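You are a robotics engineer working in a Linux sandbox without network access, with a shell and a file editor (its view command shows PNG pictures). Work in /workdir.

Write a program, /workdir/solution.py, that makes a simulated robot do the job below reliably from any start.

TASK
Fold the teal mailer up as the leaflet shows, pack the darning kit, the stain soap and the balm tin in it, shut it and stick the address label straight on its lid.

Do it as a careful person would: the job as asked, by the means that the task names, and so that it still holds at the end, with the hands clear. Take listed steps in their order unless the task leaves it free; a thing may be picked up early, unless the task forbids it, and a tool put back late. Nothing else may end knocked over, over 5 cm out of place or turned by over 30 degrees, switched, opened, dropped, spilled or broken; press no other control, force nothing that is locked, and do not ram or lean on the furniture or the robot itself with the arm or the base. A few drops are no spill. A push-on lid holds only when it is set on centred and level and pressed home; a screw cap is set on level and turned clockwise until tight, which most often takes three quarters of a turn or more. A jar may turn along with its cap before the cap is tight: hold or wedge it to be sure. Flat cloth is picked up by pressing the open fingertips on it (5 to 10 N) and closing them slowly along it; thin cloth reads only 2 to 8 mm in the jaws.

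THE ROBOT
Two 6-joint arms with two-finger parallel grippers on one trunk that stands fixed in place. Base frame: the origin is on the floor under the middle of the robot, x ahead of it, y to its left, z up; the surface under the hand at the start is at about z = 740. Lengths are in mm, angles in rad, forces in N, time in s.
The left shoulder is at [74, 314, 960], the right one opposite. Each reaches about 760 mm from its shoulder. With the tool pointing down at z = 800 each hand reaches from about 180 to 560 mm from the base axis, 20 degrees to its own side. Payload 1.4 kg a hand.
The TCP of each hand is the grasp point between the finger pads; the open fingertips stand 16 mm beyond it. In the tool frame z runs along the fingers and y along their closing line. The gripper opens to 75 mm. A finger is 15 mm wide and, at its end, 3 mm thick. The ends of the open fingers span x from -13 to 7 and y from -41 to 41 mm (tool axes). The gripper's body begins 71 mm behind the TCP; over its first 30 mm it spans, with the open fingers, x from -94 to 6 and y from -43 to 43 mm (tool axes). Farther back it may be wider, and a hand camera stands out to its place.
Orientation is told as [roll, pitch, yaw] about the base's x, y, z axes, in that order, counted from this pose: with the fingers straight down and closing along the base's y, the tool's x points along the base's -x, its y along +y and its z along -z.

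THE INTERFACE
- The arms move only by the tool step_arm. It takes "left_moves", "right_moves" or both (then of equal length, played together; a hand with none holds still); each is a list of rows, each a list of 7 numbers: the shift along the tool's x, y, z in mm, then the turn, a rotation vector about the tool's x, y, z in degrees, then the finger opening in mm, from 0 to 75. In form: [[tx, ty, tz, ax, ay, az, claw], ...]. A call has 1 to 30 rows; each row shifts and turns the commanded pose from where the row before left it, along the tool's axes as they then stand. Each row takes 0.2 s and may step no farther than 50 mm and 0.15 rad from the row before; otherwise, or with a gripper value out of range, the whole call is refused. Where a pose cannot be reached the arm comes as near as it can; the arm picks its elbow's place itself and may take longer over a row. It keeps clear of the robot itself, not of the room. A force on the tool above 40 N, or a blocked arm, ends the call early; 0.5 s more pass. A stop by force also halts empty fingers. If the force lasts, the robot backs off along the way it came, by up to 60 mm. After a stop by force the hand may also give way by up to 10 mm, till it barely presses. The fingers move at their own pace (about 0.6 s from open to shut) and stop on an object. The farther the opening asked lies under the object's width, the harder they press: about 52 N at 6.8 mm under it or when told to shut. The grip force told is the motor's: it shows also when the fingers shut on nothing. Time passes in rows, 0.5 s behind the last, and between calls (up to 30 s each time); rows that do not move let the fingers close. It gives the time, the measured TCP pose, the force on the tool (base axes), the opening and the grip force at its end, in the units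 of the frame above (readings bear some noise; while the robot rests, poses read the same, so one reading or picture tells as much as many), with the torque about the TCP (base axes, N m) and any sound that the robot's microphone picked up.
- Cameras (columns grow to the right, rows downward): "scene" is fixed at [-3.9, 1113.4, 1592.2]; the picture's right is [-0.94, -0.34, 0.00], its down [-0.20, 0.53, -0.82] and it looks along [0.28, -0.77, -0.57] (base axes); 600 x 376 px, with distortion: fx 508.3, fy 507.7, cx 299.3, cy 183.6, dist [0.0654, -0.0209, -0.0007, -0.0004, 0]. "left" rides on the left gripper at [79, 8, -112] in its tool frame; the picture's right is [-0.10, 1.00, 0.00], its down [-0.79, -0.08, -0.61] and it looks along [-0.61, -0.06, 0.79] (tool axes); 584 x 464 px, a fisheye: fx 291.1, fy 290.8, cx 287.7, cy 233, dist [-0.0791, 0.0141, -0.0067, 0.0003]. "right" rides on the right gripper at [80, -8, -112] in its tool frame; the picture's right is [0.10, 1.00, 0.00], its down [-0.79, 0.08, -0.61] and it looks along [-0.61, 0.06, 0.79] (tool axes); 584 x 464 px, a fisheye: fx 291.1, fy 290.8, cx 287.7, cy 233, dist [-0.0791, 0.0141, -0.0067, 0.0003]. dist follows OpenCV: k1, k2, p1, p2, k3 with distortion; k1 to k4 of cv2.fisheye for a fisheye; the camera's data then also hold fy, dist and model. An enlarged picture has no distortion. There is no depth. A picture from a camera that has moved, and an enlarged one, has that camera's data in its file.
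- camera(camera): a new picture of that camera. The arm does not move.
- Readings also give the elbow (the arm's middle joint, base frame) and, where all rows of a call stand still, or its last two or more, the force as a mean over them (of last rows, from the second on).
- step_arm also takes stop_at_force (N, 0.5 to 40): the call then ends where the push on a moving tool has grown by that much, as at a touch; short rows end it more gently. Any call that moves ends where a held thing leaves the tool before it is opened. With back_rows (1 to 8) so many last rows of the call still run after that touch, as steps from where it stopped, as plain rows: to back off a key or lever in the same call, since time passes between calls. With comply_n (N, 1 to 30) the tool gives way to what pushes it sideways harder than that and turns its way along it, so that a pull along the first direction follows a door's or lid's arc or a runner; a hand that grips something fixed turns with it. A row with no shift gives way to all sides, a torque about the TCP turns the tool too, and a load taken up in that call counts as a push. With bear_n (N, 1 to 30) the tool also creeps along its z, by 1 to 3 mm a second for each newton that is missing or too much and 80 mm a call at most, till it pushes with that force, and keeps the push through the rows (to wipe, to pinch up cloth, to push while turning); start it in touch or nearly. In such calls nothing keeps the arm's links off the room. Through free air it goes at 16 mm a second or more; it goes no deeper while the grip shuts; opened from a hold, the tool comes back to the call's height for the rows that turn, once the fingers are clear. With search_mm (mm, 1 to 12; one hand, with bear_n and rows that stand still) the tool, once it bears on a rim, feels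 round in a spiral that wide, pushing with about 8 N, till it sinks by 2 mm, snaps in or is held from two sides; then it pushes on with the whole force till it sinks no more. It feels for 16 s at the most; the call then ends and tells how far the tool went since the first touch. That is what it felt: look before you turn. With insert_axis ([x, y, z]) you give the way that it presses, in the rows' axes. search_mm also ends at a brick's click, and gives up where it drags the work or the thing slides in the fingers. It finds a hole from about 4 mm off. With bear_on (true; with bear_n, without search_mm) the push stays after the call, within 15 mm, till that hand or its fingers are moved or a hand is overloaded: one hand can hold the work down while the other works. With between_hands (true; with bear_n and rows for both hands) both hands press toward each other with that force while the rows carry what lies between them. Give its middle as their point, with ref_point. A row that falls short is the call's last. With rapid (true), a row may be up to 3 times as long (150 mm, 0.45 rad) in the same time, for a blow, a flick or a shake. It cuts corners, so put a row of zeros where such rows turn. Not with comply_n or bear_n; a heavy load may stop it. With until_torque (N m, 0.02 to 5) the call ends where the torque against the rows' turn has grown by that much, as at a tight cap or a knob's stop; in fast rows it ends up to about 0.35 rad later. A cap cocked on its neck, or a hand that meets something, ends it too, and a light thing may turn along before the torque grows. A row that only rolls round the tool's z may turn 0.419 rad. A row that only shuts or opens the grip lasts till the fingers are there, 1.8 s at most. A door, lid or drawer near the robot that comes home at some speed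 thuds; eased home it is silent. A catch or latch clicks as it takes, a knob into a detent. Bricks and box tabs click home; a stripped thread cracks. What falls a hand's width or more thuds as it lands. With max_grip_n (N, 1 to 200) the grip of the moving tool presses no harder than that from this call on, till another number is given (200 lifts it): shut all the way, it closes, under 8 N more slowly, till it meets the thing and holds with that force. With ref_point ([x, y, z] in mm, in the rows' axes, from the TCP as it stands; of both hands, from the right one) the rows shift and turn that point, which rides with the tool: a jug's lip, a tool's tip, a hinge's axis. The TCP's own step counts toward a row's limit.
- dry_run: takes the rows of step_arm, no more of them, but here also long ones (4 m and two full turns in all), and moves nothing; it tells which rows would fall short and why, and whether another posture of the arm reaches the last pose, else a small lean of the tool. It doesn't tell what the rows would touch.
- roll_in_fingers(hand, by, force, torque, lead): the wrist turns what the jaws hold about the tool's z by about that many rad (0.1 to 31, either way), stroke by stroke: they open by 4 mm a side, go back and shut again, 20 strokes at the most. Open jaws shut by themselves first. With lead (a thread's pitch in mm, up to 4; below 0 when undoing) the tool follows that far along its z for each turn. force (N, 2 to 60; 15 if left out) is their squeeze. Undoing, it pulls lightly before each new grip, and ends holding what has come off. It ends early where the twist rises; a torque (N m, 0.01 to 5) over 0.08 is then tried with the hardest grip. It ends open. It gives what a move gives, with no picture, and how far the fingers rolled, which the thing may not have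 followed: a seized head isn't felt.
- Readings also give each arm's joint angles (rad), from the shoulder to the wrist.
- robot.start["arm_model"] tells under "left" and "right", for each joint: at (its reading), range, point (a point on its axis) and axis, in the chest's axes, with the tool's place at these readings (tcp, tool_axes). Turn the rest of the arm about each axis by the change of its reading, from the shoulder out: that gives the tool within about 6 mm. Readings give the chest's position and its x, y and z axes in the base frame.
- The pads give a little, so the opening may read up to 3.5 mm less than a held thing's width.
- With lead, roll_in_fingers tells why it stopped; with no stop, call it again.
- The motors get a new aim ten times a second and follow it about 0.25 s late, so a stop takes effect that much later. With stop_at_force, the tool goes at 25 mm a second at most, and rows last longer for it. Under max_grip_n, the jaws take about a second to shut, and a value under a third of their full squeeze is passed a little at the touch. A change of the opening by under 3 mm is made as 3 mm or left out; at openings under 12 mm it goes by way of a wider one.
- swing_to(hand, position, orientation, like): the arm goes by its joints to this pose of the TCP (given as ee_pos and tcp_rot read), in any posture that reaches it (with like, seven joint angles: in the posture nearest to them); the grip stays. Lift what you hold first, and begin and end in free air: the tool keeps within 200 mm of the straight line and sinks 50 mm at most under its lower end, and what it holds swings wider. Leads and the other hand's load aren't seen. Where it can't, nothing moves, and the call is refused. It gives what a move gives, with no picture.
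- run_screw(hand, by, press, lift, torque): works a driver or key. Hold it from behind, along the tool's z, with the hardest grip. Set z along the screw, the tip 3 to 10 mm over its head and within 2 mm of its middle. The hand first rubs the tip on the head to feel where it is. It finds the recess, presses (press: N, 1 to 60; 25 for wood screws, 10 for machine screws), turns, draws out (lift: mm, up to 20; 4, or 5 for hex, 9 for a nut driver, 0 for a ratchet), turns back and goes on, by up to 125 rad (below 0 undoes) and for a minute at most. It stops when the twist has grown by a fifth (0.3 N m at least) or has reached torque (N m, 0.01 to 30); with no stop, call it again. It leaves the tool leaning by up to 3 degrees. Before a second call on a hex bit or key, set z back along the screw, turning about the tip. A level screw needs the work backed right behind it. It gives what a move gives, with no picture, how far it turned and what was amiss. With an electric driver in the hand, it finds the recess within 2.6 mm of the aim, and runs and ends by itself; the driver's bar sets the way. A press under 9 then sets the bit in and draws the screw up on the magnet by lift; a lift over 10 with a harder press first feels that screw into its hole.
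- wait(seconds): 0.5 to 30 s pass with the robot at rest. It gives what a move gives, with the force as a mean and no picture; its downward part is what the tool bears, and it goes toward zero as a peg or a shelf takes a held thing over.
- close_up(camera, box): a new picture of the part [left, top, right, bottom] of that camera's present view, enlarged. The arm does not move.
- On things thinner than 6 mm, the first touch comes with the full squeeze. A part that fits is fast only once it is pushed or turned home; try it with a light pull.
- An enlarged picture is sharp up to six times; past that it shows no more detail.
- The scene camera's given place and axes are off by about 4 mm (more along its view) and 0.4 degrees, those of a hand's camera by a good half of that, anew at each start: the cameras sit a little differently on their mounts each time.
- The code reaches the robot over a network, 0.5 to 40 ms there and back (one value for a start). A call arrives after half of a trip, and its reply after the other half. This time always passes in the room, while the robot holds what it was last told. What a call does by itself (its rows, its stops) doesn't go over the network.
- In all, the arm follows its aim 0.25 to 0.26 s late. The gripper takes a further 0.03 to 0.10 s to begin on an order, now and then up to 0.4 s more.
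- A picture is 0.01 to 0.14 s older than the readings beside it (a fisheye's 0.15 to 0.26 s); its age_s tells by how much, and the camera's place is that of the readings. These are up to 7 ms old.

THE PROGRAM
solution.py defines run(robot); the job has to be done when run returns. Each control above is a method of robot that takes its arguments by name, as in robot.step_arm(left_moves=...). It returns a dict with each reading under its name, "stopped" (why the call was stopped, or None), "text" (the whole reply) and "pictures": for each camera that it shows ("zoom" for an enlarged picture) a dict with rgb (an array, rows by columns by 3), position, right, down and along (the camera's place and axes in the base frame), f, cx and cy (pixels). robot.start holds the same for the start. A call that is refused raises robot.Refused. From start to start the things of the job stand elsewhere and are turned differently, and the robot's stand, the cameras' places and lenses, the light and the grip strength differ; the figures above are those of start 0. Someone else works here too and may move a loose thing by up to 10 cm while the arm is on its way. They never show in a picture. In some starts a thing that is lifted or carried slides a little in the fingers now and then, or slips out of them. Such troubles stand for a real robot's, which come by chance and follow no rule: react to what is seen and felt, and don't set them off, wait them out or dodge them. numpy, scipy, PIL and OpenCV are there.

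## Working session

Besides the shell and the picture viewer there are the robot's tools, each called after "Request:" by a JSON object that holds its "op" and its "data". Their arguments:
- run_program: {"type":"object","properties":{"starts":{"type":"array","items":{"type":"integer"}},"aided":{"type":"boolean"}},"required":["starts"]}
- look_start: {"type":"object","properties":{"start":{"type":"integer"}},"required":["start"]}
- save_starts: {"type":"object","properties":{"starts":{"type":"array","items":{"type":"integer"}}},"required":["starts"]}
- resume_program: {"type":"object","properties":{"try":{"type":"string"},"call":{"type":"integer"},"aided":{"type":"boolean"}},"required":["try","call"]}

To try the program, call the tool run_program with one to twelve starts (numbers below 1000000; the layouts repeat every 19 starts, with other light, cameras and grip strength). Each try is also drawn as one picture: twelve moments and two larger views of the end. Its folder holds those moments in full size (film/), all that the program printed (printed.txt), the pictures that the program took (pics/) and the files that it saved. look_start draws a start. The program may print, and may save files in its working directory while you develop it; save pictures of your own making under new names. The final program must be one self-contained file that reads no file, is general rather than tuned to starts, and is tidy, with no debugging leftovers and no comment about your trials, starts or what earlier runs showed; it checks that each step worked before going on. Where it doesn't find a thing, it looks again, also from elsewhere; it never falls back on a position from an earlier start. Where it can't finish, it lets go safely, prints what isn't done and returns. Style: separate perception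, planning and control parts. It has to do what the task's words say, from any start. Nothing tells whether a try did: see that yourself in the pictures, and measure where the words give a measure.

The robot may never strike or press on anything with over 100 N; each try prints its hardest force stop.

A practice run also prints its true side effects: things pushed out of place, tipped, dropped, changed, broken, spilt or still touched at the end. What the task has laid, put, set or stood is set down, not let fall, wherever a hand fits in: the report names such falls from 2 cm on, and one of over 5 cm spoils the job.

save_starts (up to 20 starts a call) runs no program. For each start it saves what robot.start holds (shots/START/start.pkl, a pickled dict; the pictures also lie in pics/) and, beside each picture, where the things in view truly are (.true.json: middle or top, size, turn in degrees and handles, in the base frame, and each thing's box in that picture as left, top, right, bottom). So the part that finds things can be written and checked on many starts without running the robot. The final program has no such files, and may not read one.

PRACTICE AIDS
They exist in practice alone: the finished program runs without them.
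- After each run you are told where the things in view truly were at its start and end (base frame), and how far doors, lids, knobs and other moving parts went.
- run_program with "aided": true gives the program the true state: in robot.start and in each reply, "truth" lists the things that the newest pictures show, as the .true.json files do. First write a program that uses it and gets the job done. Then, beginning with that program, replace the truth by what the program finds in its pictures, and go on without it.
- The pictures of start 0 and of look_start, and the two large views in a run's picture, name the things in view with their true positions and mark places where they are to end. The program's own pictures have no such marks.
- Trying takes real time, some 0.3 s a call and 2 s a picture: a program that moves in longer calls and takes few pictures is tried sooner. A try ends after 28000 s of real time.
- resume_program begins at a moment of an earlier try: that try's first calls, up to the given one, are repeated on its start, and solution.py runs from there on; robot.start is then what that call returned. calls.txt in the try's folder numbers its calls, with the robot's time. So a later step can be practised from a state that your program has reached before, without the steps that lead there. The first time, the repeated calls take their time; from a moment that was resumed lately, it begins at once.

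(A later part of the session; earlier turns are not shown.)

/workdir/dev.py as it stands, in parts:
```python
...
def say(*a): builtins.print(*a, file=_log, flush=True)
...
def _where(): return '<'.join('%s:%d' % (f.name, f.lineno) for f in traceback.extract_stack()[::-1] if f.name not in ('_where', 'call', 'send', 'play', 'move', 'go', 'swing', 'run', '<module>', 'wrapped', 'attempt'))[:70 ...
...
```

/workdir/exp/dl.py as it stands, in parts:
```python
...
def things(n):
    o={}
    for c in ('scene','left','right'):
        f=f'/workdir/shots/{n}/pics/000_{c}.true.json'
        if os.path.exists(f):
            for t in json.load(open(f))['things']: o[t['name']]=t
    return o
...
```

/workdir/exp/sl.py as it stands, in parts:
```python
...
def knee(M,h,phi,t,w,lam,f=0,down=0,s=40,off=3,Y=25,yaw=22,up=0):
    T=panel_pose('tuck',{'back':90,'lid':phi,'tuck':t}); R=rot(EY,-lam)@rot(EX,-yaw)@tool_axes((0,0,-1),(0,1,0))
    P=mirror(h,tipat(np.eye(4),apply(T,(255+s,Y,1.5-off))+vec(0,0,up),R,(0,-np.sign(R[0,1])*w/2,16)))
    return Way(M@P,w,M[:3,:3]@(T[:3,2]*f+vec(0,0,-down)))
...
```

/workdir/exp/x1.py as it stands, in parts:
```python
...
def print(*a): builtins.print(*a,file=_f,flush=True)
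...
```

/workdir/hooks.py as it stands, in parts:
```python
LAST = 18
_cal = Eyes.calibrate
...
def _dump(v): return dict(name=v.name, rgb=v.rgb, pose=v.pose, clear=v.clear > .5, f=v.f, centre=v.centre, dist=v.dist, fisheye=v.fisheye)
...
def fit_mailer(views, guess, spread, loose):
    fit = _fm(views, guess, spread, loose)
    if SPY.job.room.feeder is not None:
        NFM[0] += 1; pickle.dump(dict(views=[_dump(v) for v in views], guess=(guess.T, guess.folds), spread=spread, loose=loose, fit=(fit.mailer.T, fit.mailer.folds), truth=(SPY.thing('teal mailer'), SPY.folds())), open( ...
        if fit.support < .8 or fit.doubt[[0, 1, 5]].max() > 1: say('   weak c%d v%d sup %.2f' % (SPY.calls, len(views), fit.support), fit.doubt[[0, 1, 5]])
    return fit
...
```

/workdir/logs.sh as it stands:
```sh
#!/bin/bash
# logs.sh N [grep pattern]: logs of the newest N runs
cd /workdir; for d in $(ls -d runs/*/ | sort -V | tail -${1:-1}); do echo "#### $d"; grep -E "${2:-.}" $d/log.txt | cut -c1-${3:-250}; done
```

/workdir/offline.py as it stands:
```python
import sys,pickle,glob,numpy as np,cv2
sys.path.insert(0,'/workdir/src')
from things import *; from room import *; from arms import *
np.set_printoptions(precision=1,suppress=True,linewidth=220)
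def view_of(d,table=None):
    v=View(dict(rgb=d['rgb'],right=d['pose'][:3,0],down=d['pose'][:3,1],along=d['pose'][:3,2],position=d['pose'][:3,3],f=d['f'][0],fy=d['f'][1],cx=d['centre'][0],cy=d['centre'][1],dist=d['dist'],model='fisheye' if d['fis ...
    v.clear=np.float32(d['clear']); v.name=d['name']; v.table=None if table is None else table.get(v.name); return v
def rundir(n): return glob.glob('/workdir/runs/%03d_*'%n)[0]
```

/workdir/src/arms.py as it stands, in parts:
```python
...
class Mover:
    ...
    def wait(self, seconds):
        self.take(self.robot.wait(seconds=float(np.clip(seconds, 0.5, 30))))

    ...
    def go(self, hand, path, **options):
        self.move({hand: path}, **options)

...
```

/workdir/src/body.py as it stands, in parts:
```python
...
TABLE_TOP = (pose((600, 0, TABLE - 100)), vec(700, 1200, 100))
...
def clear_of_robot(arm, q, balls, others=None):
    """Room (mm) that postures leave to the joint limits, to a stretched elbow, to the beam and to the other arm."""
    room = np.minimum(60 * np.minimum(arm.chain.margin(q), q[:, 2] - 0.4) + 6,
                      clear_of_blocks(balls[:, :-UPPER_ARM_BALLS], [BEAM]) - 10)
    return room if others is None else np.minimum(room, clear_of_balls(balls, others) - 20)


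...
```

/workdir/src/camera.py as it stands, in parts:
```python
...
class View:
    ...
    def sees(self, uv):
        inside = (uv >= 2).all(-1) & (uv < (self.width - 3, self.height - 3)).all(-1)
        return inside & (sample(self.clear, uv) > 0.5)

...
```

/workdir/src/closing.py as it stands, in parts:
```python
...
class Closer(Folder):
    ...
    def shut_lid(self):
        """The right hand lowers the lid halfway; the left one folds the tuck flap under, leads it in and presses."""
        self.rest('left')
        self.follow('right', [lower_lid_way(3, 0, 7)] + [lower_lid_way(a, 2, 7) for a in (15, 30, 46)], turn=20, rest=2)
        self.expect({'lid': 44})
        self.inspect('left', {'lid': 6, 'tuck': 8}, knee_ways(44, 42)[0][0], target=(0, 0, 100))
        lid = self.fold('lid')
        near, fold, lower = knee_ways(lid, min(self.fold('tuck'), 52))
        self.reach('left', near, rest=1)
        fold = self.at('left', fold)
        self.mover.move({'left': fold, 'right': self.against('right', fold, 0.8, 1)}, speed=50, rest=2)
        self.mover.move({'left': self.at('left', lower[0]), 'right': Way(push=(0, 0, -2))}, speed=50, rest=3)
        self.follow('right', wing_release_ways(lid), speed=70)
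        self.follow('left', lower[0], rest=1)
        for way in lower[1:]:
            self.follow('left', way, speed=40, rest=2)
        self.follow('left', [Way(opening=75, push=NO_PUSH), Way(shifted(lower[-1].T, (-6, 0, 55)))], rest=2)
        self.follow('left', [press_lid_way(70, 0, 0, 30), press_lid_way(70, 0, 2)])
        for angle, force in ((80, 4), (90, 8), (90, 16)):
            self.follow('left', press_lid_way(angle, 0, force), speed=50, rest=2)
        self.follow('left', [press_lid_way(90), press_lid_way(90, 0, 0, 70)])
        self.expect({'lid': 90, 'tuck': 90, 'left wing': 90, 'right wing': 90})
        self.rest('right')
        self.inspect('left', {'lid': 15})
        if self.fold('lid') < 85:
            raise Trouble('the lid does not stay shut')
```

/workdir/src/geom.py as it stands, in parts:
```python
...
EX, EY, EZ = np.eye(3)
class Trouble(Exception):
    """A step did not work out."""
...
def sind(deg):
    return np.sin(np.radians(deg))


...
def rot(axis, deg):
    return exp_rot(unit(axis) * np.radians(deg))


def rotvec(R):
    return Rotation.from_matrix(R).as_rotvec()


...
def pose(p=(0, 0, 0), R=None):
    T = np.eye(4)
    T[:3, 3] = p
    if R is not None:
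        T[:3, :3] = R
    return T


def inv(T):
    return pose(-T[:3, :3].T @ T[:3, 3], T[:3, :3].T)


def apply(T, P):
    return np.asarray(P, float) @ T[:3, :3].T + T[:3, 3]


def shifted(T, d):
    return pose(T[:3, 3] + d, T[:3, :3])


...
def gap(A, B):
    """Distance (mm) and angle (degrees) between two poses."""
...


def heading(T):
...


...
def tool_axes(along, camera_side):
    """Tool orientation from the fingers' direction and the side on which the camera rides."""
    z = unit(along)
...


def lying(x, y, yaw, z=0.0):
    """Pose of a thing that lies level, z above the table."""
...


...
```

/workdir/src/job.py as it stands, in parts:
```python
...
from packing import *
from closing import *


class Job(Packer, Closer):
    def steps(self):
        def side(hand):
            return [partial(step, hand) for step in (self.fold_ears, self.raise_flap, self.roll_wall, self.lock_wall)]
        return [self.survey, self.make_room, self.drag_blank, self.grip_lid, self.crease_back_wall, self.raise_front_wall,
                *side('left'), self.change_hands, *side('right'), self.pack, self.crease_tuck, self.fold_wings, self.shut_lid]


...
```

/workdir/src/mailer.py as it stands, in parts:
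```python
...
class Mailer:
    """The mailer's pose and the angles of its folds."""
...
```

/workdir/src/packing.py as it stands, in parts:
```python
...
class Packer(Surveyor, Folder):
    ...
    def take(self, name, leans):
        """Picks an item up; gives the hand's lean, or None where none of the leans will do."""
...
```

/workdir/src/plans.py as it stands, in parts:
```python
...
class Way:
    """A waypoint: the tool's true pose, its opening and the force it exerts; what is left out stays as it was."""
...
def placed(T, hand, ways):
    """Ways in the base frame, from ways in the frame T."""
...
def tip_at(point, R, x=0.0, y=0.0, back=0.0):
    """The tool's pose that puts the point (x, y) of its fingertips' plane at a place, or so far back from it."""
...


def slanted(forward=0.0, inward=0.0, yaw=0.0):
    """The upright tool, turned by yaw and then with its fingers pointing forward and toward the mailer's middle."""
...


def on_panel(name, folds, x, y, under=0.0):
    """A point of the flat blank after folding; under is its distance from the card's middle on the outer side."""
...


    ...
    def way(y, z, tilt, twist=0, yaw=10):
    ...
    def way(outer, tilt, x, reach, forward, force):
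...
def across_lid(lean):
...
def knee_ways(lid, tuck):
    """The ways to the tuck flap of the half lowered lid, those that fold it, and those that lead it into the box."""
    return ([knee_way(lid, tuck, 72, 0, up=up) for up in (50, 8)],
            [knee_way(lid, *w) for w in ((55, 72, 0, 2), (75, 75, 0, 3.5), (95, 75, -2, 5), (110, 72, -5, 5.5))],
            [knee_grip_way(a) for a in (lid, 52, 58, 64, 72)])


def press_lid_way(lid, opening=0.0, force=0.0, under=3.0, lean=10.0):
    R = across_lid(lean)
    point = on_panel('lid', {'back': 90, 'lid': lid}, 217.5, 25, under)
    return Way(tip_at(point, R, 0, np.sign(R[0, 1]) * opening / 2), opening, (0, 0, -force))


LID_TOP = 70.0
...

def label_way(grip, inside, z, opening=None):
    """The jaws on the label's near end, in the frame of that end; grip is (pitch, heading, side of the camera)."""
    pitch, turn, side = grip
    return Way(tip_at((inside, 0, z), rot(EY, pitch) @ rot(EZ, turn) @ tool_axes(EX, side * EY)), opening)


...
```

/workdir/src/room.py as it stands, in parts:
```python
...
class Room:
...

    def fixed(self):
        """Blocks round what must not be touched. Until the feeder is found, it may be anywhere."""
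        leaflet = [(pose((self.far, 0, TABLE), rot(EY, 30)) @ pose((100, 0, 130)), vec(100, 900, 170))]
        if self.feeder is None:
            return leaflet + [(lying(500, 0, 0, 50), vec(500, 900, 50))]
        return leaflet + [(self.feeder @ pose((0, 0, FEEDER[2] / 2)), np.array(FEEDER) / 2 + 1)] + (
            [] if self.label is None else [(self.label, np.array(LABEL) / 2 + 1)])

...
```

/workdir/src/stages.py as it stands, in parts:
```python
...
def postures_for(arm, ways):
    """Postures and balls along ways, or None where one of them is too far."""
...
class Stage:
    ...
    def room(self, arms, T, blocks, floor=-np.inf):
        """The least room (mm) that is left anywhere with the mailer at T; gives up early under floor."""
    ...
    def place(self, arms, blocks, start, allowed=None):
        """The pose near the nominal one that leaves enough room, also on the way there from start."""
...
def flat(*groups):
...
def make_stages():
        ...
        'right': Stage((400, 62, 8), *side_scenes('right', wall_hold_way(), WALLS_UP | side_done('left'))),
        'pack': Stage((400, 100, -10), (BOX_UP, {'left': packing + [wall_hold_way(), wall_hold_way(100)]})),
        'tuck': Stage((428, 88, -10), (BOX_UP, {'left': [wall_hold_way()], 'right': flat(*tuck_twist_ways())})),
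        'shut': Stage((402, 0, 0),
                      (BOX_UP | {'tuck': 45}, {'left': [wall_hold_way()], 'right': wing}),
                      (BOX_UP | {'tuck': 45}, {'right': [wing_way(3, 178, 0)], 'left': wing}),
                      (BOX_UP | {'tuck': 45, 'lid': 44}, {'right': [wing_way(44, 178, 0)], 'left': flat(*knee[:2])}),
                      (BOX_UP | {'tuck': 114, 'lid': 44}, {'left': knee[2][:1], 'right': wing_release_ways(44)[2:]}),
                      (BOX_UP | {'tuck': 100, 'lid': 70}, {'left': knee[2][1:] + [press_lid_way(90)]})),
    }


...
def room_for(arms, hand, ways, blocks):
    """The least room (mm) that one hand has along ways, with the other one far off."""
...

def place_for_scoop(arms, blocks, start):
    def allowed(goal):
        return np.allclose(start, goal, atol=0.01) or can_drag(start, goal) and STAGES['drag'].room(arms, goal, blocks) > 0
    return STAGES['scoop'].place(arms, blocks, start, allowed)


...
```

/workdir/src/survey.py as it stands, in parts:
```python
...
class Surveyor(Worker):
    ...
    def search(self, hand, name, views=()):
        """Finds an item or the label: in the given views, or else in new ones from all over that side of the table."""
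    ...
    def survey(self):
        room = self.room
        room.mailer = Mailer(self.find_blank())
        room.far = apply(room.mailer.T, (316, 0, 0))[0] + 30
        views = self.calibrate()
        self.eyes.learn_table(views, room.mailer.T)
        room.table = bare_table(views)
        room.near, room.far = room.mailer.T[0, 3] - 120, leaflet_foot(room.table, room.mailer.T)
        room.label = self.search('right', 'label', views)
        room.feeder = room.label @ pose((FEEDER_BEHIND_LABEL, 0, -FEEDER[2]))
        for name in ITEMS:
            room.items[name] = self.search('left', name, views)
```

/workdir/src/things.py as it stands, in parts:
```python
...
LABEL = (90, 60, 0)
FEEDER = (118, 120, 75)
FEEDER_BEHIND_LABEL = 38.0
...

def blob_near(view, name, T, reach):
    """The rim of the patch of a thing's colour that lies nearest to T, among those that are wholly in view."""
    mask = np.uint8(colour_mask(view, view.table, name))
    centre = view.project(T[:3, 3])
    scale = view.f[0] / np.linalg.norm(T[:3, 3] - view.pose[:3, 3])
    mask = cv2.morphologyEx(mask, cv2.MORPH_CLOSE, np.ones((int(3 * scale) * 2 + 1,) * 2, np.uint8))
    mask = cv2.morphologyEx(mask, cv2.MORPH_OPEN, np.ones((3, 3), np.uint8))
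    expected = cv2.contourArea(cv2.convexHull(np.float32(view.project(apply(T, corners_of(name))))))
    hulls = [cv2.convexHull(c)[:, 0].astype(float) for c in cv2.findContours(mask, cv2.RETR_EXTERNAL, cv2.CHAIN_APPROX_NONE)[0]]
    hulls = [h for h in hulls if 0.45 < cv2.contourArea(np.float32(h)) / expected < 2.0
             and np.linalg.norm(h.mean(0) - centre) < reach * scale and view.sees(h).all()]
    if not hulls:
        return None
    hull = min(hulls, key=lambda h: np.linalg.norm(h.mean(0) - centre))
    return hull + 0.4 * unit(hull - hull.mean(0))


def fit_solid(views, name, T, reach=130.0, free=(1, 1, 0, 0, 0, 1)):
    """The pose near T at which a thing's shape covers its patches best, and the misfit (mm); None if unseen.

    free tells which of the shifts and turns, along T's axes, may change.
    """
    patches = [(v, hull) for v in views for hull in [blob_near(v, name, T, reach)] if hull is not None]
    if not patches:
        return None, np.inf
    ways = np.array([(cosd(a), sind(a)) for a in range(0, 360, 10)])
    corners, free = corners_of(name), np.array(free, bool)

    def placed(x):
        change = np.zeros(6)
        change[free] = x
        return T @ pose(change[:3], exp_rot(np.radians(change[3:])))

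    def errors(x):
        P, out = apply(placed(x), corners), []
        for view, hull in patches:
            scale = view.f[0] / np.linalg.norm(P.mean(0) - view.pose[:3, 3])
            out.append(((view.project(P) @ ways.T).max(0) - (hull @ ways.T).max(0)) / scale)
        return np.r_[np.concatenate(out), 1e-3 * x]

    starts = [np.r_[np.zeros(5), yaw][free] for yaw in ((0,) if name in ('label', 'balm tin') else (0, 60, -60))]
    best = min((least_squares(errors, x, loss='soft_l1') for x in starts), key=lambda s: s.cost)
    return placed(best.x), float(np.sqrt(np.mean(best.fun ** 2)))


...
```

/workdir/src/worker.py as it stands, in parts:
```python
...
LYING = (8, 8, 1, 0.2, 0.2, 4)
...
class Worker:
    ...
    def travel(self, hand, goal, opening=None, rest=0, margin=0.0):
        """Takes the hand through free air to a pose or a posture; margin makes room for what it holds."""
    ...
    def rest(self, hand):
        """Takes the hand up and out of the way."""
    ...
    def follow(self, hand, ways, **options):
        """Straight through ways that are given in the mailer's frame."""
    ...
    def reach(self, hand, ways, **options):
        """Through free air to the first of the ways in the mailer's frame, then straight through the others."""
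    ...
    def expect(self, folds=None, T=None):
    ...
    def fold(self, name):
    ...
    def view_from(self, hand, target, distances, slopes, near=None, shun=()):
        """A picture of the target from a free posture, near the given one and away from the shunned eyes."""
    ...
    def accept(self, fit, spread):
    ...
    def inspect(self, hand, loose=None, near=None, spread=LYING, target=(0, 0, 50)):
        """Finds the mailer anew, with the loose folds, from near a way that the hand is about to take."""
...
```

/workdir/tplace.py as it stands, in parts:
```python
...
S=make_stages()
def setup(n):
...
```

View /workdir/v/a.png

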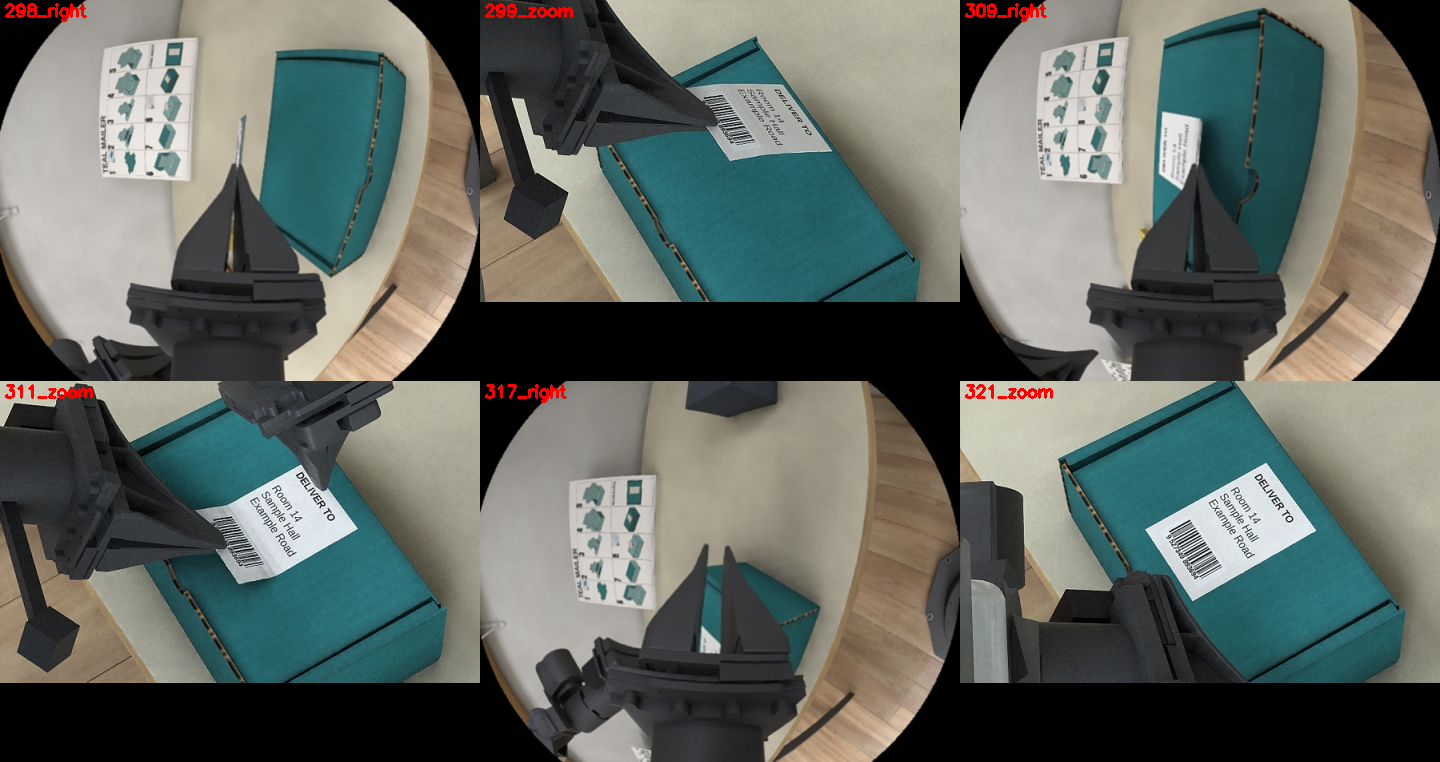

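```bash
cd /workdir && python3 - <<'E'
p='src/plans.py'; s=open(p).read()
old=s[s.index('def press_lid_way'):s.index('LID_TOP')]
new='''def press_lid_way(lid, opening=0.0, force=0.0, under=3.0, lean=10.0, along=100.0):
    """The rear finger on the lid, so far along it."""
    R = across_lid(lean)
    point = on_panel('lid', {'back': 90, 'lid': lid}, 132.5 + along, 25, under)
    return Way(tip_at(point, R, 0, np.sign(R[0, 1]) * opening / 2), opening, (0, 0, -force))


def lid_down_ways():
    """The front finger lets the tuck flap go, while the rear one pushes the lid on down."""
    return [press_lid_way(lid, 75, force, under, lean, 62) for lid, force, under, lean in (
        (73, 6, 3, 4), (82, 9, 3, -6), (90, 13, 3, -10), (90, 0, 3, -10), (90, 0, 50, -5))]


'''
s=s.replace(old,new).replace("for a in (lid, 52, 58, 64, 72)]","for a in (lid, 52, 60, 68)]")
old=s[s.index('def label_way'):]
new='''LABEL_BITE = 12.0
LABEL_ON_LID = pose((2, 0, LID_TOP - 1))


def label_way(grip, inside, z, opening=None):
    """The fingertips so far inside the label's near end, in the label's frame; grip is (pitch, turn, camera's side)."""
    pitch, turn, side = grip
    R = rot(EY, pitch) @ rot(EZ, turn) @ tool_axes(EX, side * EY)
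    return Way(tip_at((inside - LABEL[0] / 2, 0, z), R), opening)


def pick_label_ways(grip):
    return ([label_way(grip, -30, 45, 24), label_way(grip, -15, 0, 24), label_way(grip, LABEL_BITE, 0, 24)],
            [label_way(grip, inside, z) for inside, z in ((14, 15), (20, 40), (10, 90))])


def lay_label_ways(grip):
    """The label's far end meets the lid first; the held end then comes down in an arc about it."""
    grip, free = (30, *grip[1:]), LABEL[0] - LABEL_BITE
    arc = [label_way(grip, LABEL[0] - np.sqrt(free ** 2 - min(z, 45) ** 2), z) for z in (85, 50, 38, 24, 12, 4)]
    return arc, [label_way(grip, LABEL_BITE, 6, 10), label_way(grip, -25, 6), label_way(grip, -25, 40)]


def hold_label_way(z, force=0.0):
    """A fingertip on the label's far end, clear of the hand that lays it."""
    return Way(tip_at((30, 8, z), rot(EX, -35) @ slanted(-10, 0, -90)), 0, (0, 0, -force))


def smooth_label_way(x, y, z, force=0.0):
    return Way(tip_at((x, y, z), slanted(12, 12)), 0, (0, 0, -force))
'''
s=s.replace(old,new); open(p,'w').write(s)

p='src/closing.py'; s=open(p).read()
old=s[s.index("        self.follow('left', lower[0], rest=1)"):]
new='''        self.follow('left', lower[1:], speed=40, turn=20, rest=1)
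        self.follow('left', lid_down_ways(), speed=50, turn=25, rest=1)
        self.expect({'lid': 90, 'tuck': 90, 'left wing': 90, 'right wing': 90})
        self.rest('right')
        self.press_lid()

    def press_lid(self):
        for attempt in range(3):
            self.inspect('left', {'lid': 15}, press_lid_way(90, under=40))
            if self.fold('lid') < 65:
                break
            if attempt and self.fold('lid') > 84:
                self.expect({'lid': 90})
                return
            self.reach('left', [press_lid_way(min(self.fold('lid'), 90), under=under) for under in (40, 6)], rest=1)
            self.follow('left', press_lid_way(90, force=12 + 5 * attempt), speed=40, rest=3)
            self.mover.wait(5)
            self.follow('left', [press_lid_way(90), press_lid_way(90, under=60)])
        raise Trouble('the lid does not stay shut')
'''
s=s.replace(old,new); open(p,'w').write(s)

p='src/stages.py'; s=open(p).read()
s=s.replace("{'left': knee[2][1:] + [press_lid_way(90)]}","{'left': knee[2][1:] + lid_down_ways()[2:3] + [press_lid_way(90)]}")
s=s.replace('''def place_for_scoop''','''def best_label_grip(arms, room):
    """The right hand's grip on the label that leaves most room, both at the feeder and over the lid."""
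    def merit(grip):
        pick = room_for(arms, 'right', placed(room.label, 'left', flat(*pick_label_ways(grip))), [TABLE_TOP])
        lay = room_for(arms, 'right', placed(room.mailer.T @ LABEL_ON_LID, 'left', flat(*lay_label_ways(grip))), room.fixed())
        return min(pick, lay, 20) - abs(grip[0] - 47) / 10 - abs(grip[1] + 10) / 10
    grip = max(((pitch, turn, side) for pitch in (40, 47, 55) for turn in range(-40, 50, 10) for side in (-1, 1)), key=merit)
    if merit(grip) < -12:
        raise Trouble('the label is out of reach')
    return grip


def place_for_scoop''')
open(p,'w').write(s)
E
cat > /tmp/tl.py <<'E'
import sys; sys.path.insert(0,'/workdir'); 
from tplace import *
for n in range(19):
    A,r=setup(n); T=r.mailer.T
    for k,st in S.items():
        if k=='shut': T=st.place(A,r.fixed(),lying(428,88,-10)); room=st.room(A,T,r.fixed())
    r.mailer=Mailer(T); g=best_label_grip(A,r); B=T@LABEL_ON_LID
    pick=room_for(A,'right',placed(r.label,'left',flat(*pick_label_ways(g))),[TABLE_TOP]); lay=room_for(A,'right',placed(B,'left',flat(*lay_label_ways(g))),r.fixed())
    q,b=postures_for(A['right'],placed(B,'left',lay_label_ways(g)[0][-1:]))
    ql,bl=postures_for(A['left'],placed(B,'left',[hold_label_way(z) for z in (40,0)]))
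    sm=room_for(A,'left',placed(B,'left',[smooth_label_way(x,y,0) for x in (-32,32) for y in (-15,15)]),r.fixed())
    print(n,'%.0f,%.0f,%.0f:%.0f'%(*T[:2,3],heading(T),room),g,'pick %.0f lay %.0f'%(pick,lay),'hold',None if ql is None else np.round(clear_of_robot(A['left'],ql,bl,b)),'smooth %.0f'%sm)
E
python3 /tmp/tl.py; cat build.py
```

```text
0 402,0,0:17 (55, -30, -1) pick 13 lay 14 hold [16. 16.] smooth 55
1 402,0,0:17 (47, -30, -1) pick 17 lay 14 hold [16. 16.] smooth 55
2 402,0,0:17 (47, -30, -1) pick 40 lay 14 hold [16. 16.] smooth 55
3 402,0,0:17 (47, -30, -1) pick 23 lay 14 hold [16. 16.] smooth 55
4 402,0,0:17 (47, -30, -1) pick 40 lay 14 hold [16. 16.] smooth 55
5 402,0,0:17 (47, -30, -1) pick 44 lay 14 hold [16. 16.] smooth 55
6 402,0,0:17 (47, -30, -1) pick 46 lay 14 hold [16. 16.] smooth 55
7 402,0,0:17 (47, -30, -1) pick 26 lay 14 hold [16. 16.] smooth 55
8 402,0,0:17 (55, -30, -1) pick 15 lay 14 hold [16. 16.] smooth 55
9 402,0,0:17 (47, -30, -1) pick 27 lay 14 hold [16. 16.] smooth 55
10 402,0,0:17 (47, -30, -1) pick 30 lay 14 hold [16. 16.] smooth 55
11 402,0,0:17 (55, -30, -1) pick 31 lay 14 hold [16. 16.] smooth 55
12 402,0,0:17 (47, -30, -1) pick 37 lay 14 hold [16. 16.] smooth 55
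13 402,0,0:17 (47, -30, -1) pick 45 lay 14 hold [16. 16.] smooth 55
14 402,0,0:17 (47, -30, -1) pick 24 lay 14 hold [16. 16.] smooth 55
15 402,0,0:17 (47, -30, -1) pick 25 lay 14 hold [16. 16.] smooth 55
16 402,0,0:17 (47, -30, -1) pick 52 lay 14 hold [16. 16.] smooth 55
17 402,0,0:17 (55, -30, -1) pick 11 lay 14 hold [16. 16.] smooth 55
"""build.py [dev]: joins src/ into solution.py"""
import re,sys,os
PARTS=[('GEOMETRY AND MODELS',['geom','mailer']),('PERCEPTION',['camera','outline','things','eyes']),('PLANNING',['body','room','plans','stages']),('CONTROL',['arms','worker','survey','folding','packing','closing','labelling','job'])]
head=open('src/head.txt').read() if os.path.exists('src/head.txt') else ''
imports=set(); out=[]
for title,mods in PARTS:
    out.append('# '+'-'*118+'\n# '+title+'\n# '+'-'*118+'\n')
    for m in mods:
        if not os.path.exists(f'src/{m}.py'): continue
        body=[]
        for l in open(f'src/{m}.py'):
            if re.match(r'from \w+ import \*',l): continue
            if re.match(r'(import|from) ',l): imports.add(l.strip()); continue
            body.append(l)
        out.append(''.join(body).strip('\n')+'\n\n')
std=sorted(i for i in imports if i.split()[1] in('re','functools','itertools')); rest=sorted(imports-set(std),key=lambda i:(i.startswith('from'),i))
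text=head+'\n'.join(sorted(std,key=lambda i:(i.startswith('from'),i)))+'\n\n'+'\n'.join(rest)+'\n\n'+'\n'.join(out).rstrip('\n')+'\n'
if 'dev' in sys.argv: text+=open('dev.py').read()
open('solution.py','w').write(text); compile(text,'solution.py','exec'); print(text.count('\n'),'lines')Traceback (most recent call last):
  File "/tmp/tl.py", line 7, in <module>
    r.mailer=Mailer(T); g=best_label_grip(A,r); B=T@LABEL_ON_LID
                          ~~~~~~~~~~~~~~~^^^^^
  File "/workdir/src/stages.py", line 183, in best_label_grip
    raise Trouble('the label is out of reach')
geom.Trouble: the label is out of reach
```

```bash
cat > /tmp/tl.py <<'E'
import sys; sys.path.insert(0,'/workdir'); 
from tplace import *
turns=range(-60,70,10)
print('turn      ',*['%4d'%t for t in turns])
for n in (8,17,18):
    A,r=setup(n); print(n,r.label[:3,3],heading(r.label))
    for side in (-1,1):
      for p in (47,55,62):
        print(side,p,'pick',*['%4.0f'%room_for(A,'right',placed(r.label,'left',flat(*pick_label_ways((p,t,side)))),[TABLE_TOP]) for t in turns])
for T in ((402,0,0),(396,32,-3),(420,10,0),(402,0,12),(402,0,-12)):
    B=lying(*T)@LABEL_ON_LID
    for side in (-1,1): print(T,side,'lay',*['%4.0f'%room_for(A,'right',placed(B,'left',flat(*lay_label_ways((30,t,side)))),r.fixed()) for t in turns])
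E
cd /workdir; python3 /tmp/tl.py
```

```text
turn        -60  -50  -40  -30  -20  -10    0   10   20   30   40   50   60
8 [ 439. -367.  815.] 21.999999999977994
-1 47 pick   19   15   12   12    9    1   -9  -22  -37  -51  -56  -49  -37
-1 55 pick   22   19   17   15    9    1   -8  -19  -31  -44  -56  -59  -47
-1 62 pick   25   23   19   14    8    1   -7  -16  -27  -38  -48  -58  -55
1 47 pick    2   10   13   18   25   34   45   53   48   31   12   -7  -29
1 55 pick   14   16   19   24   31   40   50   55   41   26   10   -8  -29
1 62 pick   19   21   24   30   37   45   55   48   36   22    7  -10  -30
17 [ 428. -316.  815.] 31.999999999967997
-1 47 pick   -1   -9   -9    5    5   -4  -16  -30  -44  -58  -58  -45  -35
-1 55 pick   15    8   12   11    4   -4  -14  -26  -38  -50  -58  -55  -45
-1 62 pick   19   17   16   11    4   -3  -12  -22  -32  -43  -53  -58  -53
1 47 pick  -14    3   10   16   24   33   44   53   44   27   10   -8  -27
1 55 pick   10   11   15   21   29   38   49   52   39   24    8   -9  -27
1 62 pick   15   16   21   27   34   43   53   46   34   20    6  -10  -27
18 [ 296. -418.  815.] 13.999999999986
-1 47 pick  -56  -61  -65 -300  -49  -53  -58  -56  -59  -48  -39  -32  -26
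-1 55 pick  -46  -50 -300  -46  -40  -40  -47  -58  -57  -58  -49  -42  -36
-1 62 pick  -37  -42  -40  -34  -35  -26  -39  -49  -57  -58  -58  -51  -44
1 47 pick -300 -300  -48  -36  -32  -41  -40  -32  -22    0   10   -1  -11
1 55 pick -300  -39  -36  -30  -23  -29  -29  -20  -13    5   10    0  -10
1 62 pick  -35  -27  -24  -20  -13  -18  -16   -8   -1   12   10    0   -9
(402, 0, 0) -1 lay -300 -300 -300   14    7   -7  -16  -22  -28  -29  -34  -33  -22
(402, 0, 0) 1 lay -300  -29  -36  -57  -55  -33  -20  -21  -26  -22   -9   -2   -4
(396, 32, -3) -1 lay -300 -300 -300 -300    8   -7  -18  -24  -29  -34  -33  -37  -27
(396, 32, -3) 1 lay -300 -300  -28  -45  -56  -46  -26  -26  -24  -27  -15    0   -4
(420, 10, 0) -1 lay -300 -300 -300   13   25    9   -2  -10  -14  -17  -22  -17   -5
(420, 10, 0) 1 lay -300  -38  -39  -59  -50  -28  -12   -6  -13   -6    9    4    2
(402, 0, 12) -1 lay -300 -300   19    1  -14  -21  -25  -26  -25  -24  -26  -15    1
(402, 0, 12) 1 lay  -30  -38  -59  -46  -22  -17  -16  -17  -15   -1   10   11   13
(402, 0, -12) -1 lay -300 -300 -300 -300    9   15   -1  -11  -22  -30  -31  -42  -36
(402, 0, -12) 1 lay -300 -300  -28  -33  -51  -55  -42  -23  -25  -34  -27  -14  -12
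```

```bash
cat > /tmp/tl.py <<'E'
import sys; sys.path.insert(0,'/workdir'); 
from tplace import *
turns=range(-50,70,10)
A,r=setup(18)
def lay(p,t,s): return [label_way((p,t,s),90-np.sqrt(78**2-min(z,78*sind(p+5))**2),z) for z in (78*sind(p+5)+35,78*sind(p+5),30,18*sind(p))]+[label_way((p,t,s),-8,18*sind(p)+8),label_way((p,t,s),-8,50)]
print(' '*30,*['%4d'%t for t in turns])
for T in ((402,0,0),(396,32,-3),(425,10,5)):
    B=lying(*T)@LABEL_ON_LID
    for side in (-1,1):
      for p in (30,40,50): print('%-30s'%str((T,side,p)),*['%4.0f'%room_for(A,'right',placed(B,'left',lay(p,t,side)),r.fixed()) for t in turns])
E
cd /workdir; python3 /tmp/tl.py
```

```text
                                -50  -40  -30  -20  -10    0   10   20   30   40   50   60
((402, 0, 0), -1, 30)          -300 -300   15   25   11    2   -4   -9  -11  -18  -18   -7
((402, 0, 0), -1, 40)          -300 -300   11   39   31   26   24   24   23   20   11    9
((402, 0, 0), -1, 50)          -300 -300   -1   27   47   57   57   52   43   36   31   29
((402, 0, 0), 1, 30)            -28  -36  -57  -49  -27  -11   -4   -9   -7    6    5    3
((402, 0, 0), 1, 40)            -37  -51  -58  -43  -28  -14   -4    3    8   12   14   14
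((402, 0, 0), 1, 50)           -300  -59  -50  -38  -26  -15   -7   -0    4    8    9    9
((396, 32, -3), -1, 30)        -300 -300 -300   25   10   -1   -7  -11  -15  -19  -22  -13
((396, 32, -3), -1, 40)        -300 -300 -300   21   30   23   20   18   19   15    7    2
((396, 32, -3), -1, 50)        -300 -300 -300    9   35   54   53   51   50   43   36   27
((396, 32, -3), 1, 30)         -300  -28  -45  -56  -41  -22   -8   -9  -12   -0    6    2
((396, 32, -3), 1, 40)         -300  -43  -58  -54  -38  -24  -13   -4    2    6    8    8
((396, 32, -3), 1, 50)         -300 -300  -59  -47  -35  -25  -16   -8   -3    0    2    2
((425, 10, 5), -1, 30)         -300 -300   31   34   24   15   11    8    3    3   10    9
((425, 10, 5), -1, 40)         -300 -300   22   43   48   45   45   43   40   35   32   26
((425, 10, 5), -1, 50)         -300 -300    6   34   52   65   64   54   46   41   37   36
((425, 10, 5), 1, 30)           -30  -50  -53  -30  -11    1    9   13   18   18   16   15
((425, 10, 5), 1, 40)           -46  -59  -46  -28  -14   -3    5   10   14   17   18   18
((425, 10, 5), 1, 50)          -300  -53  -39  -26  -14   -5    2    7   11   14   15   15
```

```bash
cd /workdir && python3 - <<'E'
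p='src/plans.py'; s=open(p).read()
old=s[s.index('def lay_label_ways'):s.index('def hold_label_way')]
new='''def lay_label_ways(grip):
    """The label's far end meets the lid first; the held end then comes down in an arc about it."""
    grip, free = (LAY_PITCH, *grip[1:]), LABEL[0] - LABEL_BITE
    arc = [label_way(grip, LABEL[0] - np.sqrt(free ** 2 - min(z, 53) ** 2) + 2, z) for z in (90, 60, 48, 36, 22, 9)]
    return arc, [label_way(grip, LABEL_BITE, 9, 10), label_way(grip, -12, 8), label_way(grip, -14, 45)]


def held_label(grip):
    """The pose of a well held label in the tool's frame."""
    return inv(label_way((0, *grip[1:]), LABEL_BITE, 0).T)


'''
s=s.replace(old,new).replace("LABEL_BITE = 12.0\n","LABEL_BITE = 12.0\nLAY_PITCH = 40.0\n"); open(p,'w').write(s)
p='src/stages.py'; s=open(p).read()
s=s.replace("for pitch in (40, 47, 55) for turn in range(-40, 50, 10)","for pitch in (47, 55, 62) for turn in range(-30, 60, 10)"); open(p,'w').write(s)
p='src/job.py'; s=open(p).read()
s=s.replace("from closing import *\n","from closing import *\nfrom labelling import *\n").replace("Job(Packer, Closer)","Job(Packer, Closer, Labeller)").replace("self.fold_wings, self.shut_lid]","self.fold_wings, self.shut_lid,\n                self.stick_label, self.smooth_label]"); open(p,'w').write(s)
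E
cat > src/labelling.py <<'E'
import numpy as np
from survey import *


class Labeller(Surveyor):
    """Takes the address label off its feeder with the right hand and sticks it on the lid."""

    def find_label(self):
        room = self.room
        T, misfit = fit_solid([self.view_from('right', room.label[:3, 3], (240, 360), (55, 90))], 'label', room.label)
        room.place_label(T if misfit < 3 else self.search('right', 'label'))

    def pick_label(self):
        """Pinches the end of the label that juts out and peels it off; gives the grip."""
        for attempt in range(4):
            self.find_label()
            grip = best_label_grip(self.mover.arms, self.room)
            near, lift = (placed(self.room.label, 'left', ways) for ways in pick_label_ways(grip))
            self.travel('right', near[0].T, near[0].opening, rest=2)
            T, misfit = fit_solid([self.eyes.take('right')], 'label', self.room.label, partly=True)
            if misfit < 4 and gap(T, self.room.label)[0] < 10 or attempt == 3:
                break
        self.mover.go('right', near[1:], speed=60, rest=2)
        self.mover.go('right', Way(opening=0), rest=5)
        self.mover.go('right', lift, speed=50)
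        return grip

    def label_in_hand(self, grip):
        """How far the label is shifted and turned from its proper place in the jaws; None where it is not there."""
        expected, views = self.mover['right'].aim @ held_label(grip), []
        for attempt in range(4):
            views.append(self.view_from('left', expected[:3, 3], (240, 340), (40, 90), shun=[v.pose[:3, 3] for v in views]))
            if attempt:
                T, misfit = fit_solid(views, 'label', expected, 50, (1, 1, 1, 0, 1, 1), partly=True)
                if misfit < 2 + 0.5 * attempt:
                    error = inv(expected) @ T
                    return pose((*error[:2, 3], 0), rot(EZ, heading(error)))
        return None

    def stick_label(self):
        for attempt in range(3):
            self.rest('left')
            grip = self.pick_label()
            self.inspect('left')
            lid = self.room.mailer.T @ LABEL_ON_LID
            arc, away = (placed(lid, 'left', ways) for ways in lay_label_ways(grip))
            self.travel('right', shifted(arc[0].T, (0, -60, 30)), margin=15)
            self.mover.go('right', arc[0], speed=80, rest=2)
            error = self.label_in_hand(grip)
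            if error is not None:
                break
        else:
            raise Trouble('the label cannot be picked up')
        self.room.label = None
        correction = held_label(grip) @ inv(error) @ inv(held_label(grip))
        arc, away = ([Way(way.T @ correction, way.opening) for way in ways] for ways in (arc, away))
        self.travel('left', lid @ shifted(hold_label_way(60).T, (20, 40, 0)), 0)
        self.mover.go('right', arc, speed=40, rest=2)
        self.mover.go('left', placed(lid, 'left', [hold_label_way(30), hold_label_way(3), hold_label_way(0, 4)]), speed=60, rest=2)
        self.mover.go('right', away[0], rest=2)
        self.mover.go('right', away[1:], speed=40)
        self.mover.go('left', placed(lid, 'left', [hold_label_way(0), hold_label_way(40)]), speed=60)
        self.rest('right')

    def smooth_label(self):
        """Presses the label on all over, and looks how it lies."""
        lid = self.room.mailer.T @ LABEL_ON_LID
        self.travel('left', lid @ smooth_label_way(30, 0, 45).T, 0)
        for x, y in ((30, -15), (30, 15), (0, 15), (0, -15), (-30, -15), (-30, 15)):
            self.mover.go('left', placed(lid, 'left', [smooth_label_way(x, y, 22), smooth_label_way(x, y, 0, 6)]), speed=60, rest=3)
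            self.mover.go('left', placed(lid, 'left', [smooth_label_way(x, y, 0), smooth_label_way(x, y, 22)]), speed=60)
        view = self.view_from('left', lid[:3, 3], (260, 360), (60, 90))
        box = self.accept(fit_mailer([view], self.room.mailer, LYING, {}), LYING).mailer.T
        T, misfit = fit_solid([view], 'label', box @ LABEL_ON_LID, 40)
        self.rest('left')
        if misfit > 4 or abs(heading(inv(box) @ T)) > 8:
            raise Trouble('the label does not lie straight on the lid')
E
python3 - <<'E'
p='/workdir/src/room.py'; s=open(p).read()
s=s.replace('''    def fixed(self):''','''    def place_label(self, T):
        self.label, self.feeder = T, T @ pose((FEEDER_BEHIND_LABEL, 0, -FEEDER[2]))

    def fixed(self):'''); open(p,'w').write(s)
p='/workdir/src/survey.py'; s=open(p).read()
s=s.replace('''        room.label = self.search('right', 'label', views)
        room.feeder = room.label @ pose((FEEDER_BEHIND_LABEL, 0, -FEEDER[2]))
''','''        room.place_label(self.search('right', 'label', views))
'''); open(p,'w').write(s)
p='/workdir/src/things.py'; s=open(p).read()
s=s.replace('''def blob_near(view, name, T, reach):
    """The rim of the patch of a thing's colour that lies nearest to T, among those that are wholly in view."""''','''def blob_near(view, name, T, reach, partly):
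    """The rim of the patch of a thing's colour that lies nearest to T, among those that are wholly, or partly, in view."""''')
s=s.replace("and view.sees(h).all()]","and (partly or view.sees(h).all())]")
s=s.replace("free=(1, 1, 0, 0, 0, 1)):","free=(1, 1, 0, 0, 0, 1), partly=False):")
s=s.replace("blob_near(v, name, T, reach)]","blob_near(v, name, T, reach, partly)]")
open(p,'w').write(s)
E
sed -i 's/^LAST = 18/LAST = 20/' hooks.py; cat >> hooks.py <<'E'
_fsol = fit_solid
def fit_solid(views, name, T, *a, **k):
    R, m = _fsol(views, name, T, *a, **k)
    pickle.dump(dict(views=[dict(_dump(v), table=v.table) for v in views], name=name, T=T, a=a, k=k, fit=(R, m), truth=SPY.all.get('address label' if name == 'label' else name), G=SPY.G), open('solid%03d.pkl' % SPY.calls, 'wb'))
    if name == 'label' and SPY.job.places: say('  label c%d misfit %.1f' % (SPY.calls, m), None if R is None else (np.round((inv(T) @ R)[:3, 3], 1), np.degrees(rotvec((inv(T) @ R)[:3, :3])), np.round(R[:3, 3]), round(heading(R), 1)), 'true', [(apply(SPY.G, t['centre']).round(), t['yaw'] + 90 + round(heading(SPY.G), 1), t['tilt']) for t in [SPY.all.get('address label')] if t], _where()[:40])
    return R, m
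E
echo "shut_lid stick_label" > verbose.txt; python3 build.py dev; python3 /tmp/tl.py | head -1; grep -n "def heading" -A4 src/geom.py
```

```text
2487 lines
                                -50  -40  -30  -20  -10    0   10   20   30   40   50   60
88:def heading(T):
89-    return np.degrees(np.arctan2(T[1, 0], T[0, 0]))
90-
91-
92-def wrap(deg, period=360.0):
```

Request:
{"op": "resume_program", "data": {"try": "093_start9", "call": 304, "aided": true}}

```text
start 9: the program ran to its end; ended at 769 s after 36 calls; force stops 0; side effects: cp kit broken; picture: runs/096_start9/film.png
truly, at the start (base frame, mm): teal mailer middle [436.0, 37.0, 741.0], turned -104.0 degrees; darning kit middle [434.0, 381.0, 748.0], turned -53.0 degrees; teal mailer inside top [440.0, 36.0, 743.0], turned -104.0 degrees; stain soap middle [655.0, 276.0, 748.0], turned -172.0 degrees; balm tin middle [629.0, 367.0, 748.0], turned 85.0 degrees; address label middle [432.0, -355.0, 815.0], turned -90.0 degrees; teal mailer left front ear middle [373.0, 185.0, 741.0], turned to -0.0 degrees (shut 90.0, open 0.0); label feeder middle [470.0, -354.0, 777.0], turned -90.0 degrees; teal mailer left wall top middle [478.0, 207.0, 741.0], turned to 0.0 degrees (shut 90.0, open 0.0); teal mailer left inner wall middle [486.0, 243.0, 741.0], turned to 0.0 degrees (shut 90.0, open 0.0); teal mailer left outer wall middle [469.0, 171.0, 741.0], turned to 0.0 degrees (shut 90.0, open 0.0); teal mailer front wall middle [341.0, 60.0, 741.0], turned to 0.0 degrees (shut 90.0, open 0.0); teal mailer right inner wall middle [385.0, -168.0, 741.0], turned to 0.0 degrees (shut 90.0, open 0.0); teal mailer left back ear middle [560.0, 139.0, 741.0], turned to 0.0 degrees (shut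 90.0, open 0.0); teal mailer right wall top middle [394.0, -133.0, 741.0], turned to 0.0 degrees (shut 90.0, open 0.0); teal mailer right front ear middle [311.0, -65.0, 741.0], turned to -0.0 degrees (shut 90.0, open 0.0)
truly, at the end (base frame, mm): address label middle [432.0, -355.0, 815.0], turned -90.0 degrees; teal mailer lid middle [394.0, 34.0, 807.0], turned to 91.5 degrees (shut 90.0, open 0.0); teal mailer left wall top middle [398.0, 134.0, 810.0], turned to 83.9 degrees (shut 90.0, open 0.0); teal mailer front wall middle [329.0, 37.0, 775.0], turned to 89.4 degrees (shut 90.0, open 0.0); teal mailer tuck flap middle [332.0, 37.0, 774.0], turned to 88.1 degrees (shut 90.0, open 0.0); teal mailer left lid wing middle [398.0, 120.0, 782.0], turned to 102.5 degrees (shut 90.0, open 0.0); teal mailer left front ear middle [363.0, 136.0, 775.0], turned to 89.6 degrees (shut 90.0, open 0.0); teal mailer left inner wall middle [398.0, 130.0, 777.0], turned to 95.4 degrees (shut 90.0, open 0.0); teal mailer left outer wall middle [398.0, 137.0, 776.0], turned to 89.6 degrees (shut 90.0, open 0.0); teal mailer back wall middle [456.0, 31.0, 776.0], turned to 90.6 degrees (shut 90.0, open 0.0); teal mailer right wall top middle [388.0, -66.0, 810.0], turned to 89.1 degrees (shut 90.0, open 0.0); teal mailer right lid wing middle [389.0, -52.0, 782.0], turned to 103.2 degrees (shut 90.0, open 0.0); teal mailer right inner wall middle [388.0, -62.0, 776.0], turned to 90.3 degrees (shut 90.0, open 0.0); teal mailer right outer wall middle [387.0, -69.0, 776.0], turned to 89.6 degrees (shut 90.0, open 0.0); label feeder middle [470.0, -354.0, 777.0], turned -90.0 degrees
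truly, parts that move: teal mailer left front ear turns from 90 (shut) to 0 (open) degrees: -0 at the start, -0 to 89.6 on the way, 89.6 at the end; teal mailer left wall top turns from 90 (shut) to 0 (open) degrees: 0 at the start, 0 to 83.9 on the way, 83.9 at the end; teal mailer left inner wall turns from 90 (shut) to 0 (open) degrees: 0 at the start, 0 to 95.4 on the way, 95.4 at the end; teal mailer left outer wall turns from 90 (shut) to 0 (open) degrees: 0 at the start, 0 to 89.6 on the way, 89.6 at the end; teal mailer front wall turns from 90 (shut) to 0 (open) degrees: 0 at the start, 0 to 89.5 on the way, 89.4 at the end; teal mailer right inner wall turns from 90 (shut) to 0 (open) degrees: 0 at the start, 0 to 90.3 on the way, 90.3 at the end; teal mailer left back ear turns from 90 (shut) to 0 (open) degrees: 0 at the start, 0 to 0 on the way, 0 at the end; teal mailer right wall top turns from 90 (shut) to 0 (open) degrees: 0 at the start, 0 to 89.2 on the way, 89.1 at the end
```

```bash
cd /workdir && ./logs.sh 1 . 300
```

```text
#### runs/096_start9/
== 18 shut_lid call 304 t=697 TRUE 395,20,-0 t0 B90 T46 lw103 lo90 lt84 rw172 ro90 rt89 ri90
    @2291 c306 r tip[  6. -74. 125.] lag[-2. -5. -1.] a2 w4.8 396,31,-3 t0 F90 B91 L42 T46 lw103 lt84 rw172 ro90 rt89 ri90
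  fit1 c308 v1 sup 0.95 n214 err [-2.3 -0.5 -0. ] -1 L42~1/42 T45~2/46 14<inspect:1800<shut_lid:2293<_run_c
    @2296 c310 l tip[-27.  27. 170.] lag[-3.  2. -3.] a1 w71.8 396,31,-2 t0 F90 B91 L42 T46 lw103 lt84 li95 rw172 ro90 rt89
    @2298 c311 l tip[ -3.  27. 118.] lag[ 4.  3. -4.] a1 w72.2 r tip[  1. -73. 122.] lag[-5. -3. -3.] a2 w5.0 397,32,-2 t0 F90 L43 T115 lw103 lo90 lt84 li95 rw172 ro90 rt89
    @2299 c312 l tip[ -9.  28. 117.] lag[ 1.  3. -3.] a1 w63.7 r tip[  5. -73. 125.] lag[-0. -4. -0.] a1 w4.8 398,30,-2 t0 F90 L43 T115 lw103 lo90 lt84 li95 rw172 ro90 rt89
    @2300 c313 r tip[ -17. -146.  157.] lag[ 3. -1. -2.] a1 w61.6 397,32,-3 t0 F90 B91 L43 T115 lw103 lo90 lt84 li95 rw106 rt89
    @2301 c314 l tip[-24.  26.  83.] lag[ 1.  3. -2.] a1 w63.0 397,32,-3 t0 F90 B91 L68 T115 lw103 lo90 lt84 li95 rw105 rt89
    @2302 c315 l tip[-43.  26. 115.] lag[-4.  3. -8.] a2 w75.0 397,32,-3 t0 F89 B91 L91 T89 lw102 lo90 lt84 li95 ro90 rt89
  fit2 c318 v1 sup 0.83 n167 err [ 0.4 -0.3 -0.4] 1 L83~1/91 14<inspect:1800<press_lid:2309<shut_
    @2305 c320 l tip[-40.  27.  84.] lag[-6.  3. -3.] a1 w0.0 397,32,-3 t0 F89 B91 L91 T89 lfe90 lw102 lo90 lt84 li95 rw103
    @2305 c321 l tip[-49.  35.  69.] lag[-13.  11.  -4.] a4 w0.0 397,32,-3 t0 F89 B91 L91 T88 lfe90 lw102 lo90 lt84 li95 rw103
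    @2305 c323 l tip[-41.  29. 122.] lag[-5.  5. -8.] a2 w0.0 397,32,-3 t0 F89 B91 L92 T88 lfe90 lw102 lo90 lt84 li95 rt89
  fit3 c325 v1 sup 0.83 n151 err [ 0.1 -0.4  0.2] -0 L82~1/92 14<inspect:1800<press_lid:2309<shut_
    @2305 c327 l tip[-39.  26.  86.] lag[-5.  1. -3.] a2 w0.0 397,32,-3 t0 F89 B91 L92 T88 lfe90 lw102 lo90 lt84 li95 rw103
    @2305 c328 l tip[-50.  36.  68.] lag[-14.  11.  -5.] a4 w0.0 397,32,-3 t0 F89 B91 L92 T88 lfe90 lw102 lo90 lt84 li95 rw103
    @2305 c330 l tip[-42.  28. 121.] lag[-6.  3. -9.] a2 w0.0 397,32,-3 t0 F89 B91 L92 T88 lfe90 lw102 lo90 lt84 li95 rt89
  fit4 c332 v1 sup 0.84 n151 err [-0.2 -0.2  0.1] -0 L82~1/92 14<inspect:1800<press_lid:2309<shut_
    @2305 c334 l tip[-38.  27.  87.] lag[-4.  2. -2.] a1 w0.0 397,32,-3 t0 F89 B91 L92 T88 lw102 lo90 lt84 li95 rw103 rt89
    @2305 c335 l tip[-55.  41.  66.] lag[-19.  16.  -7.] a5 w0.0 397,32,-3 t0 F89 B91 L92 T88 lw102 lo90 lt84 li95 rw103 rt89
    @2305 c337 l tip[-42.  28. 122.] lag[-5.  3. -8.] a2 w0.0 397,32,-3 t0 F89 B91 L92 T88 lw102 lo90 lt84 li95 rw103 rt89
FAIL Trouble('the lid does not stay shut') [('shut_lid', 2305), ('press_lid', 2319)] call 337 TRUE 397,32,-3 t0 F89 B91 L92 T88 lw102 lo90 lt84 li95 rw103 rt89
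```

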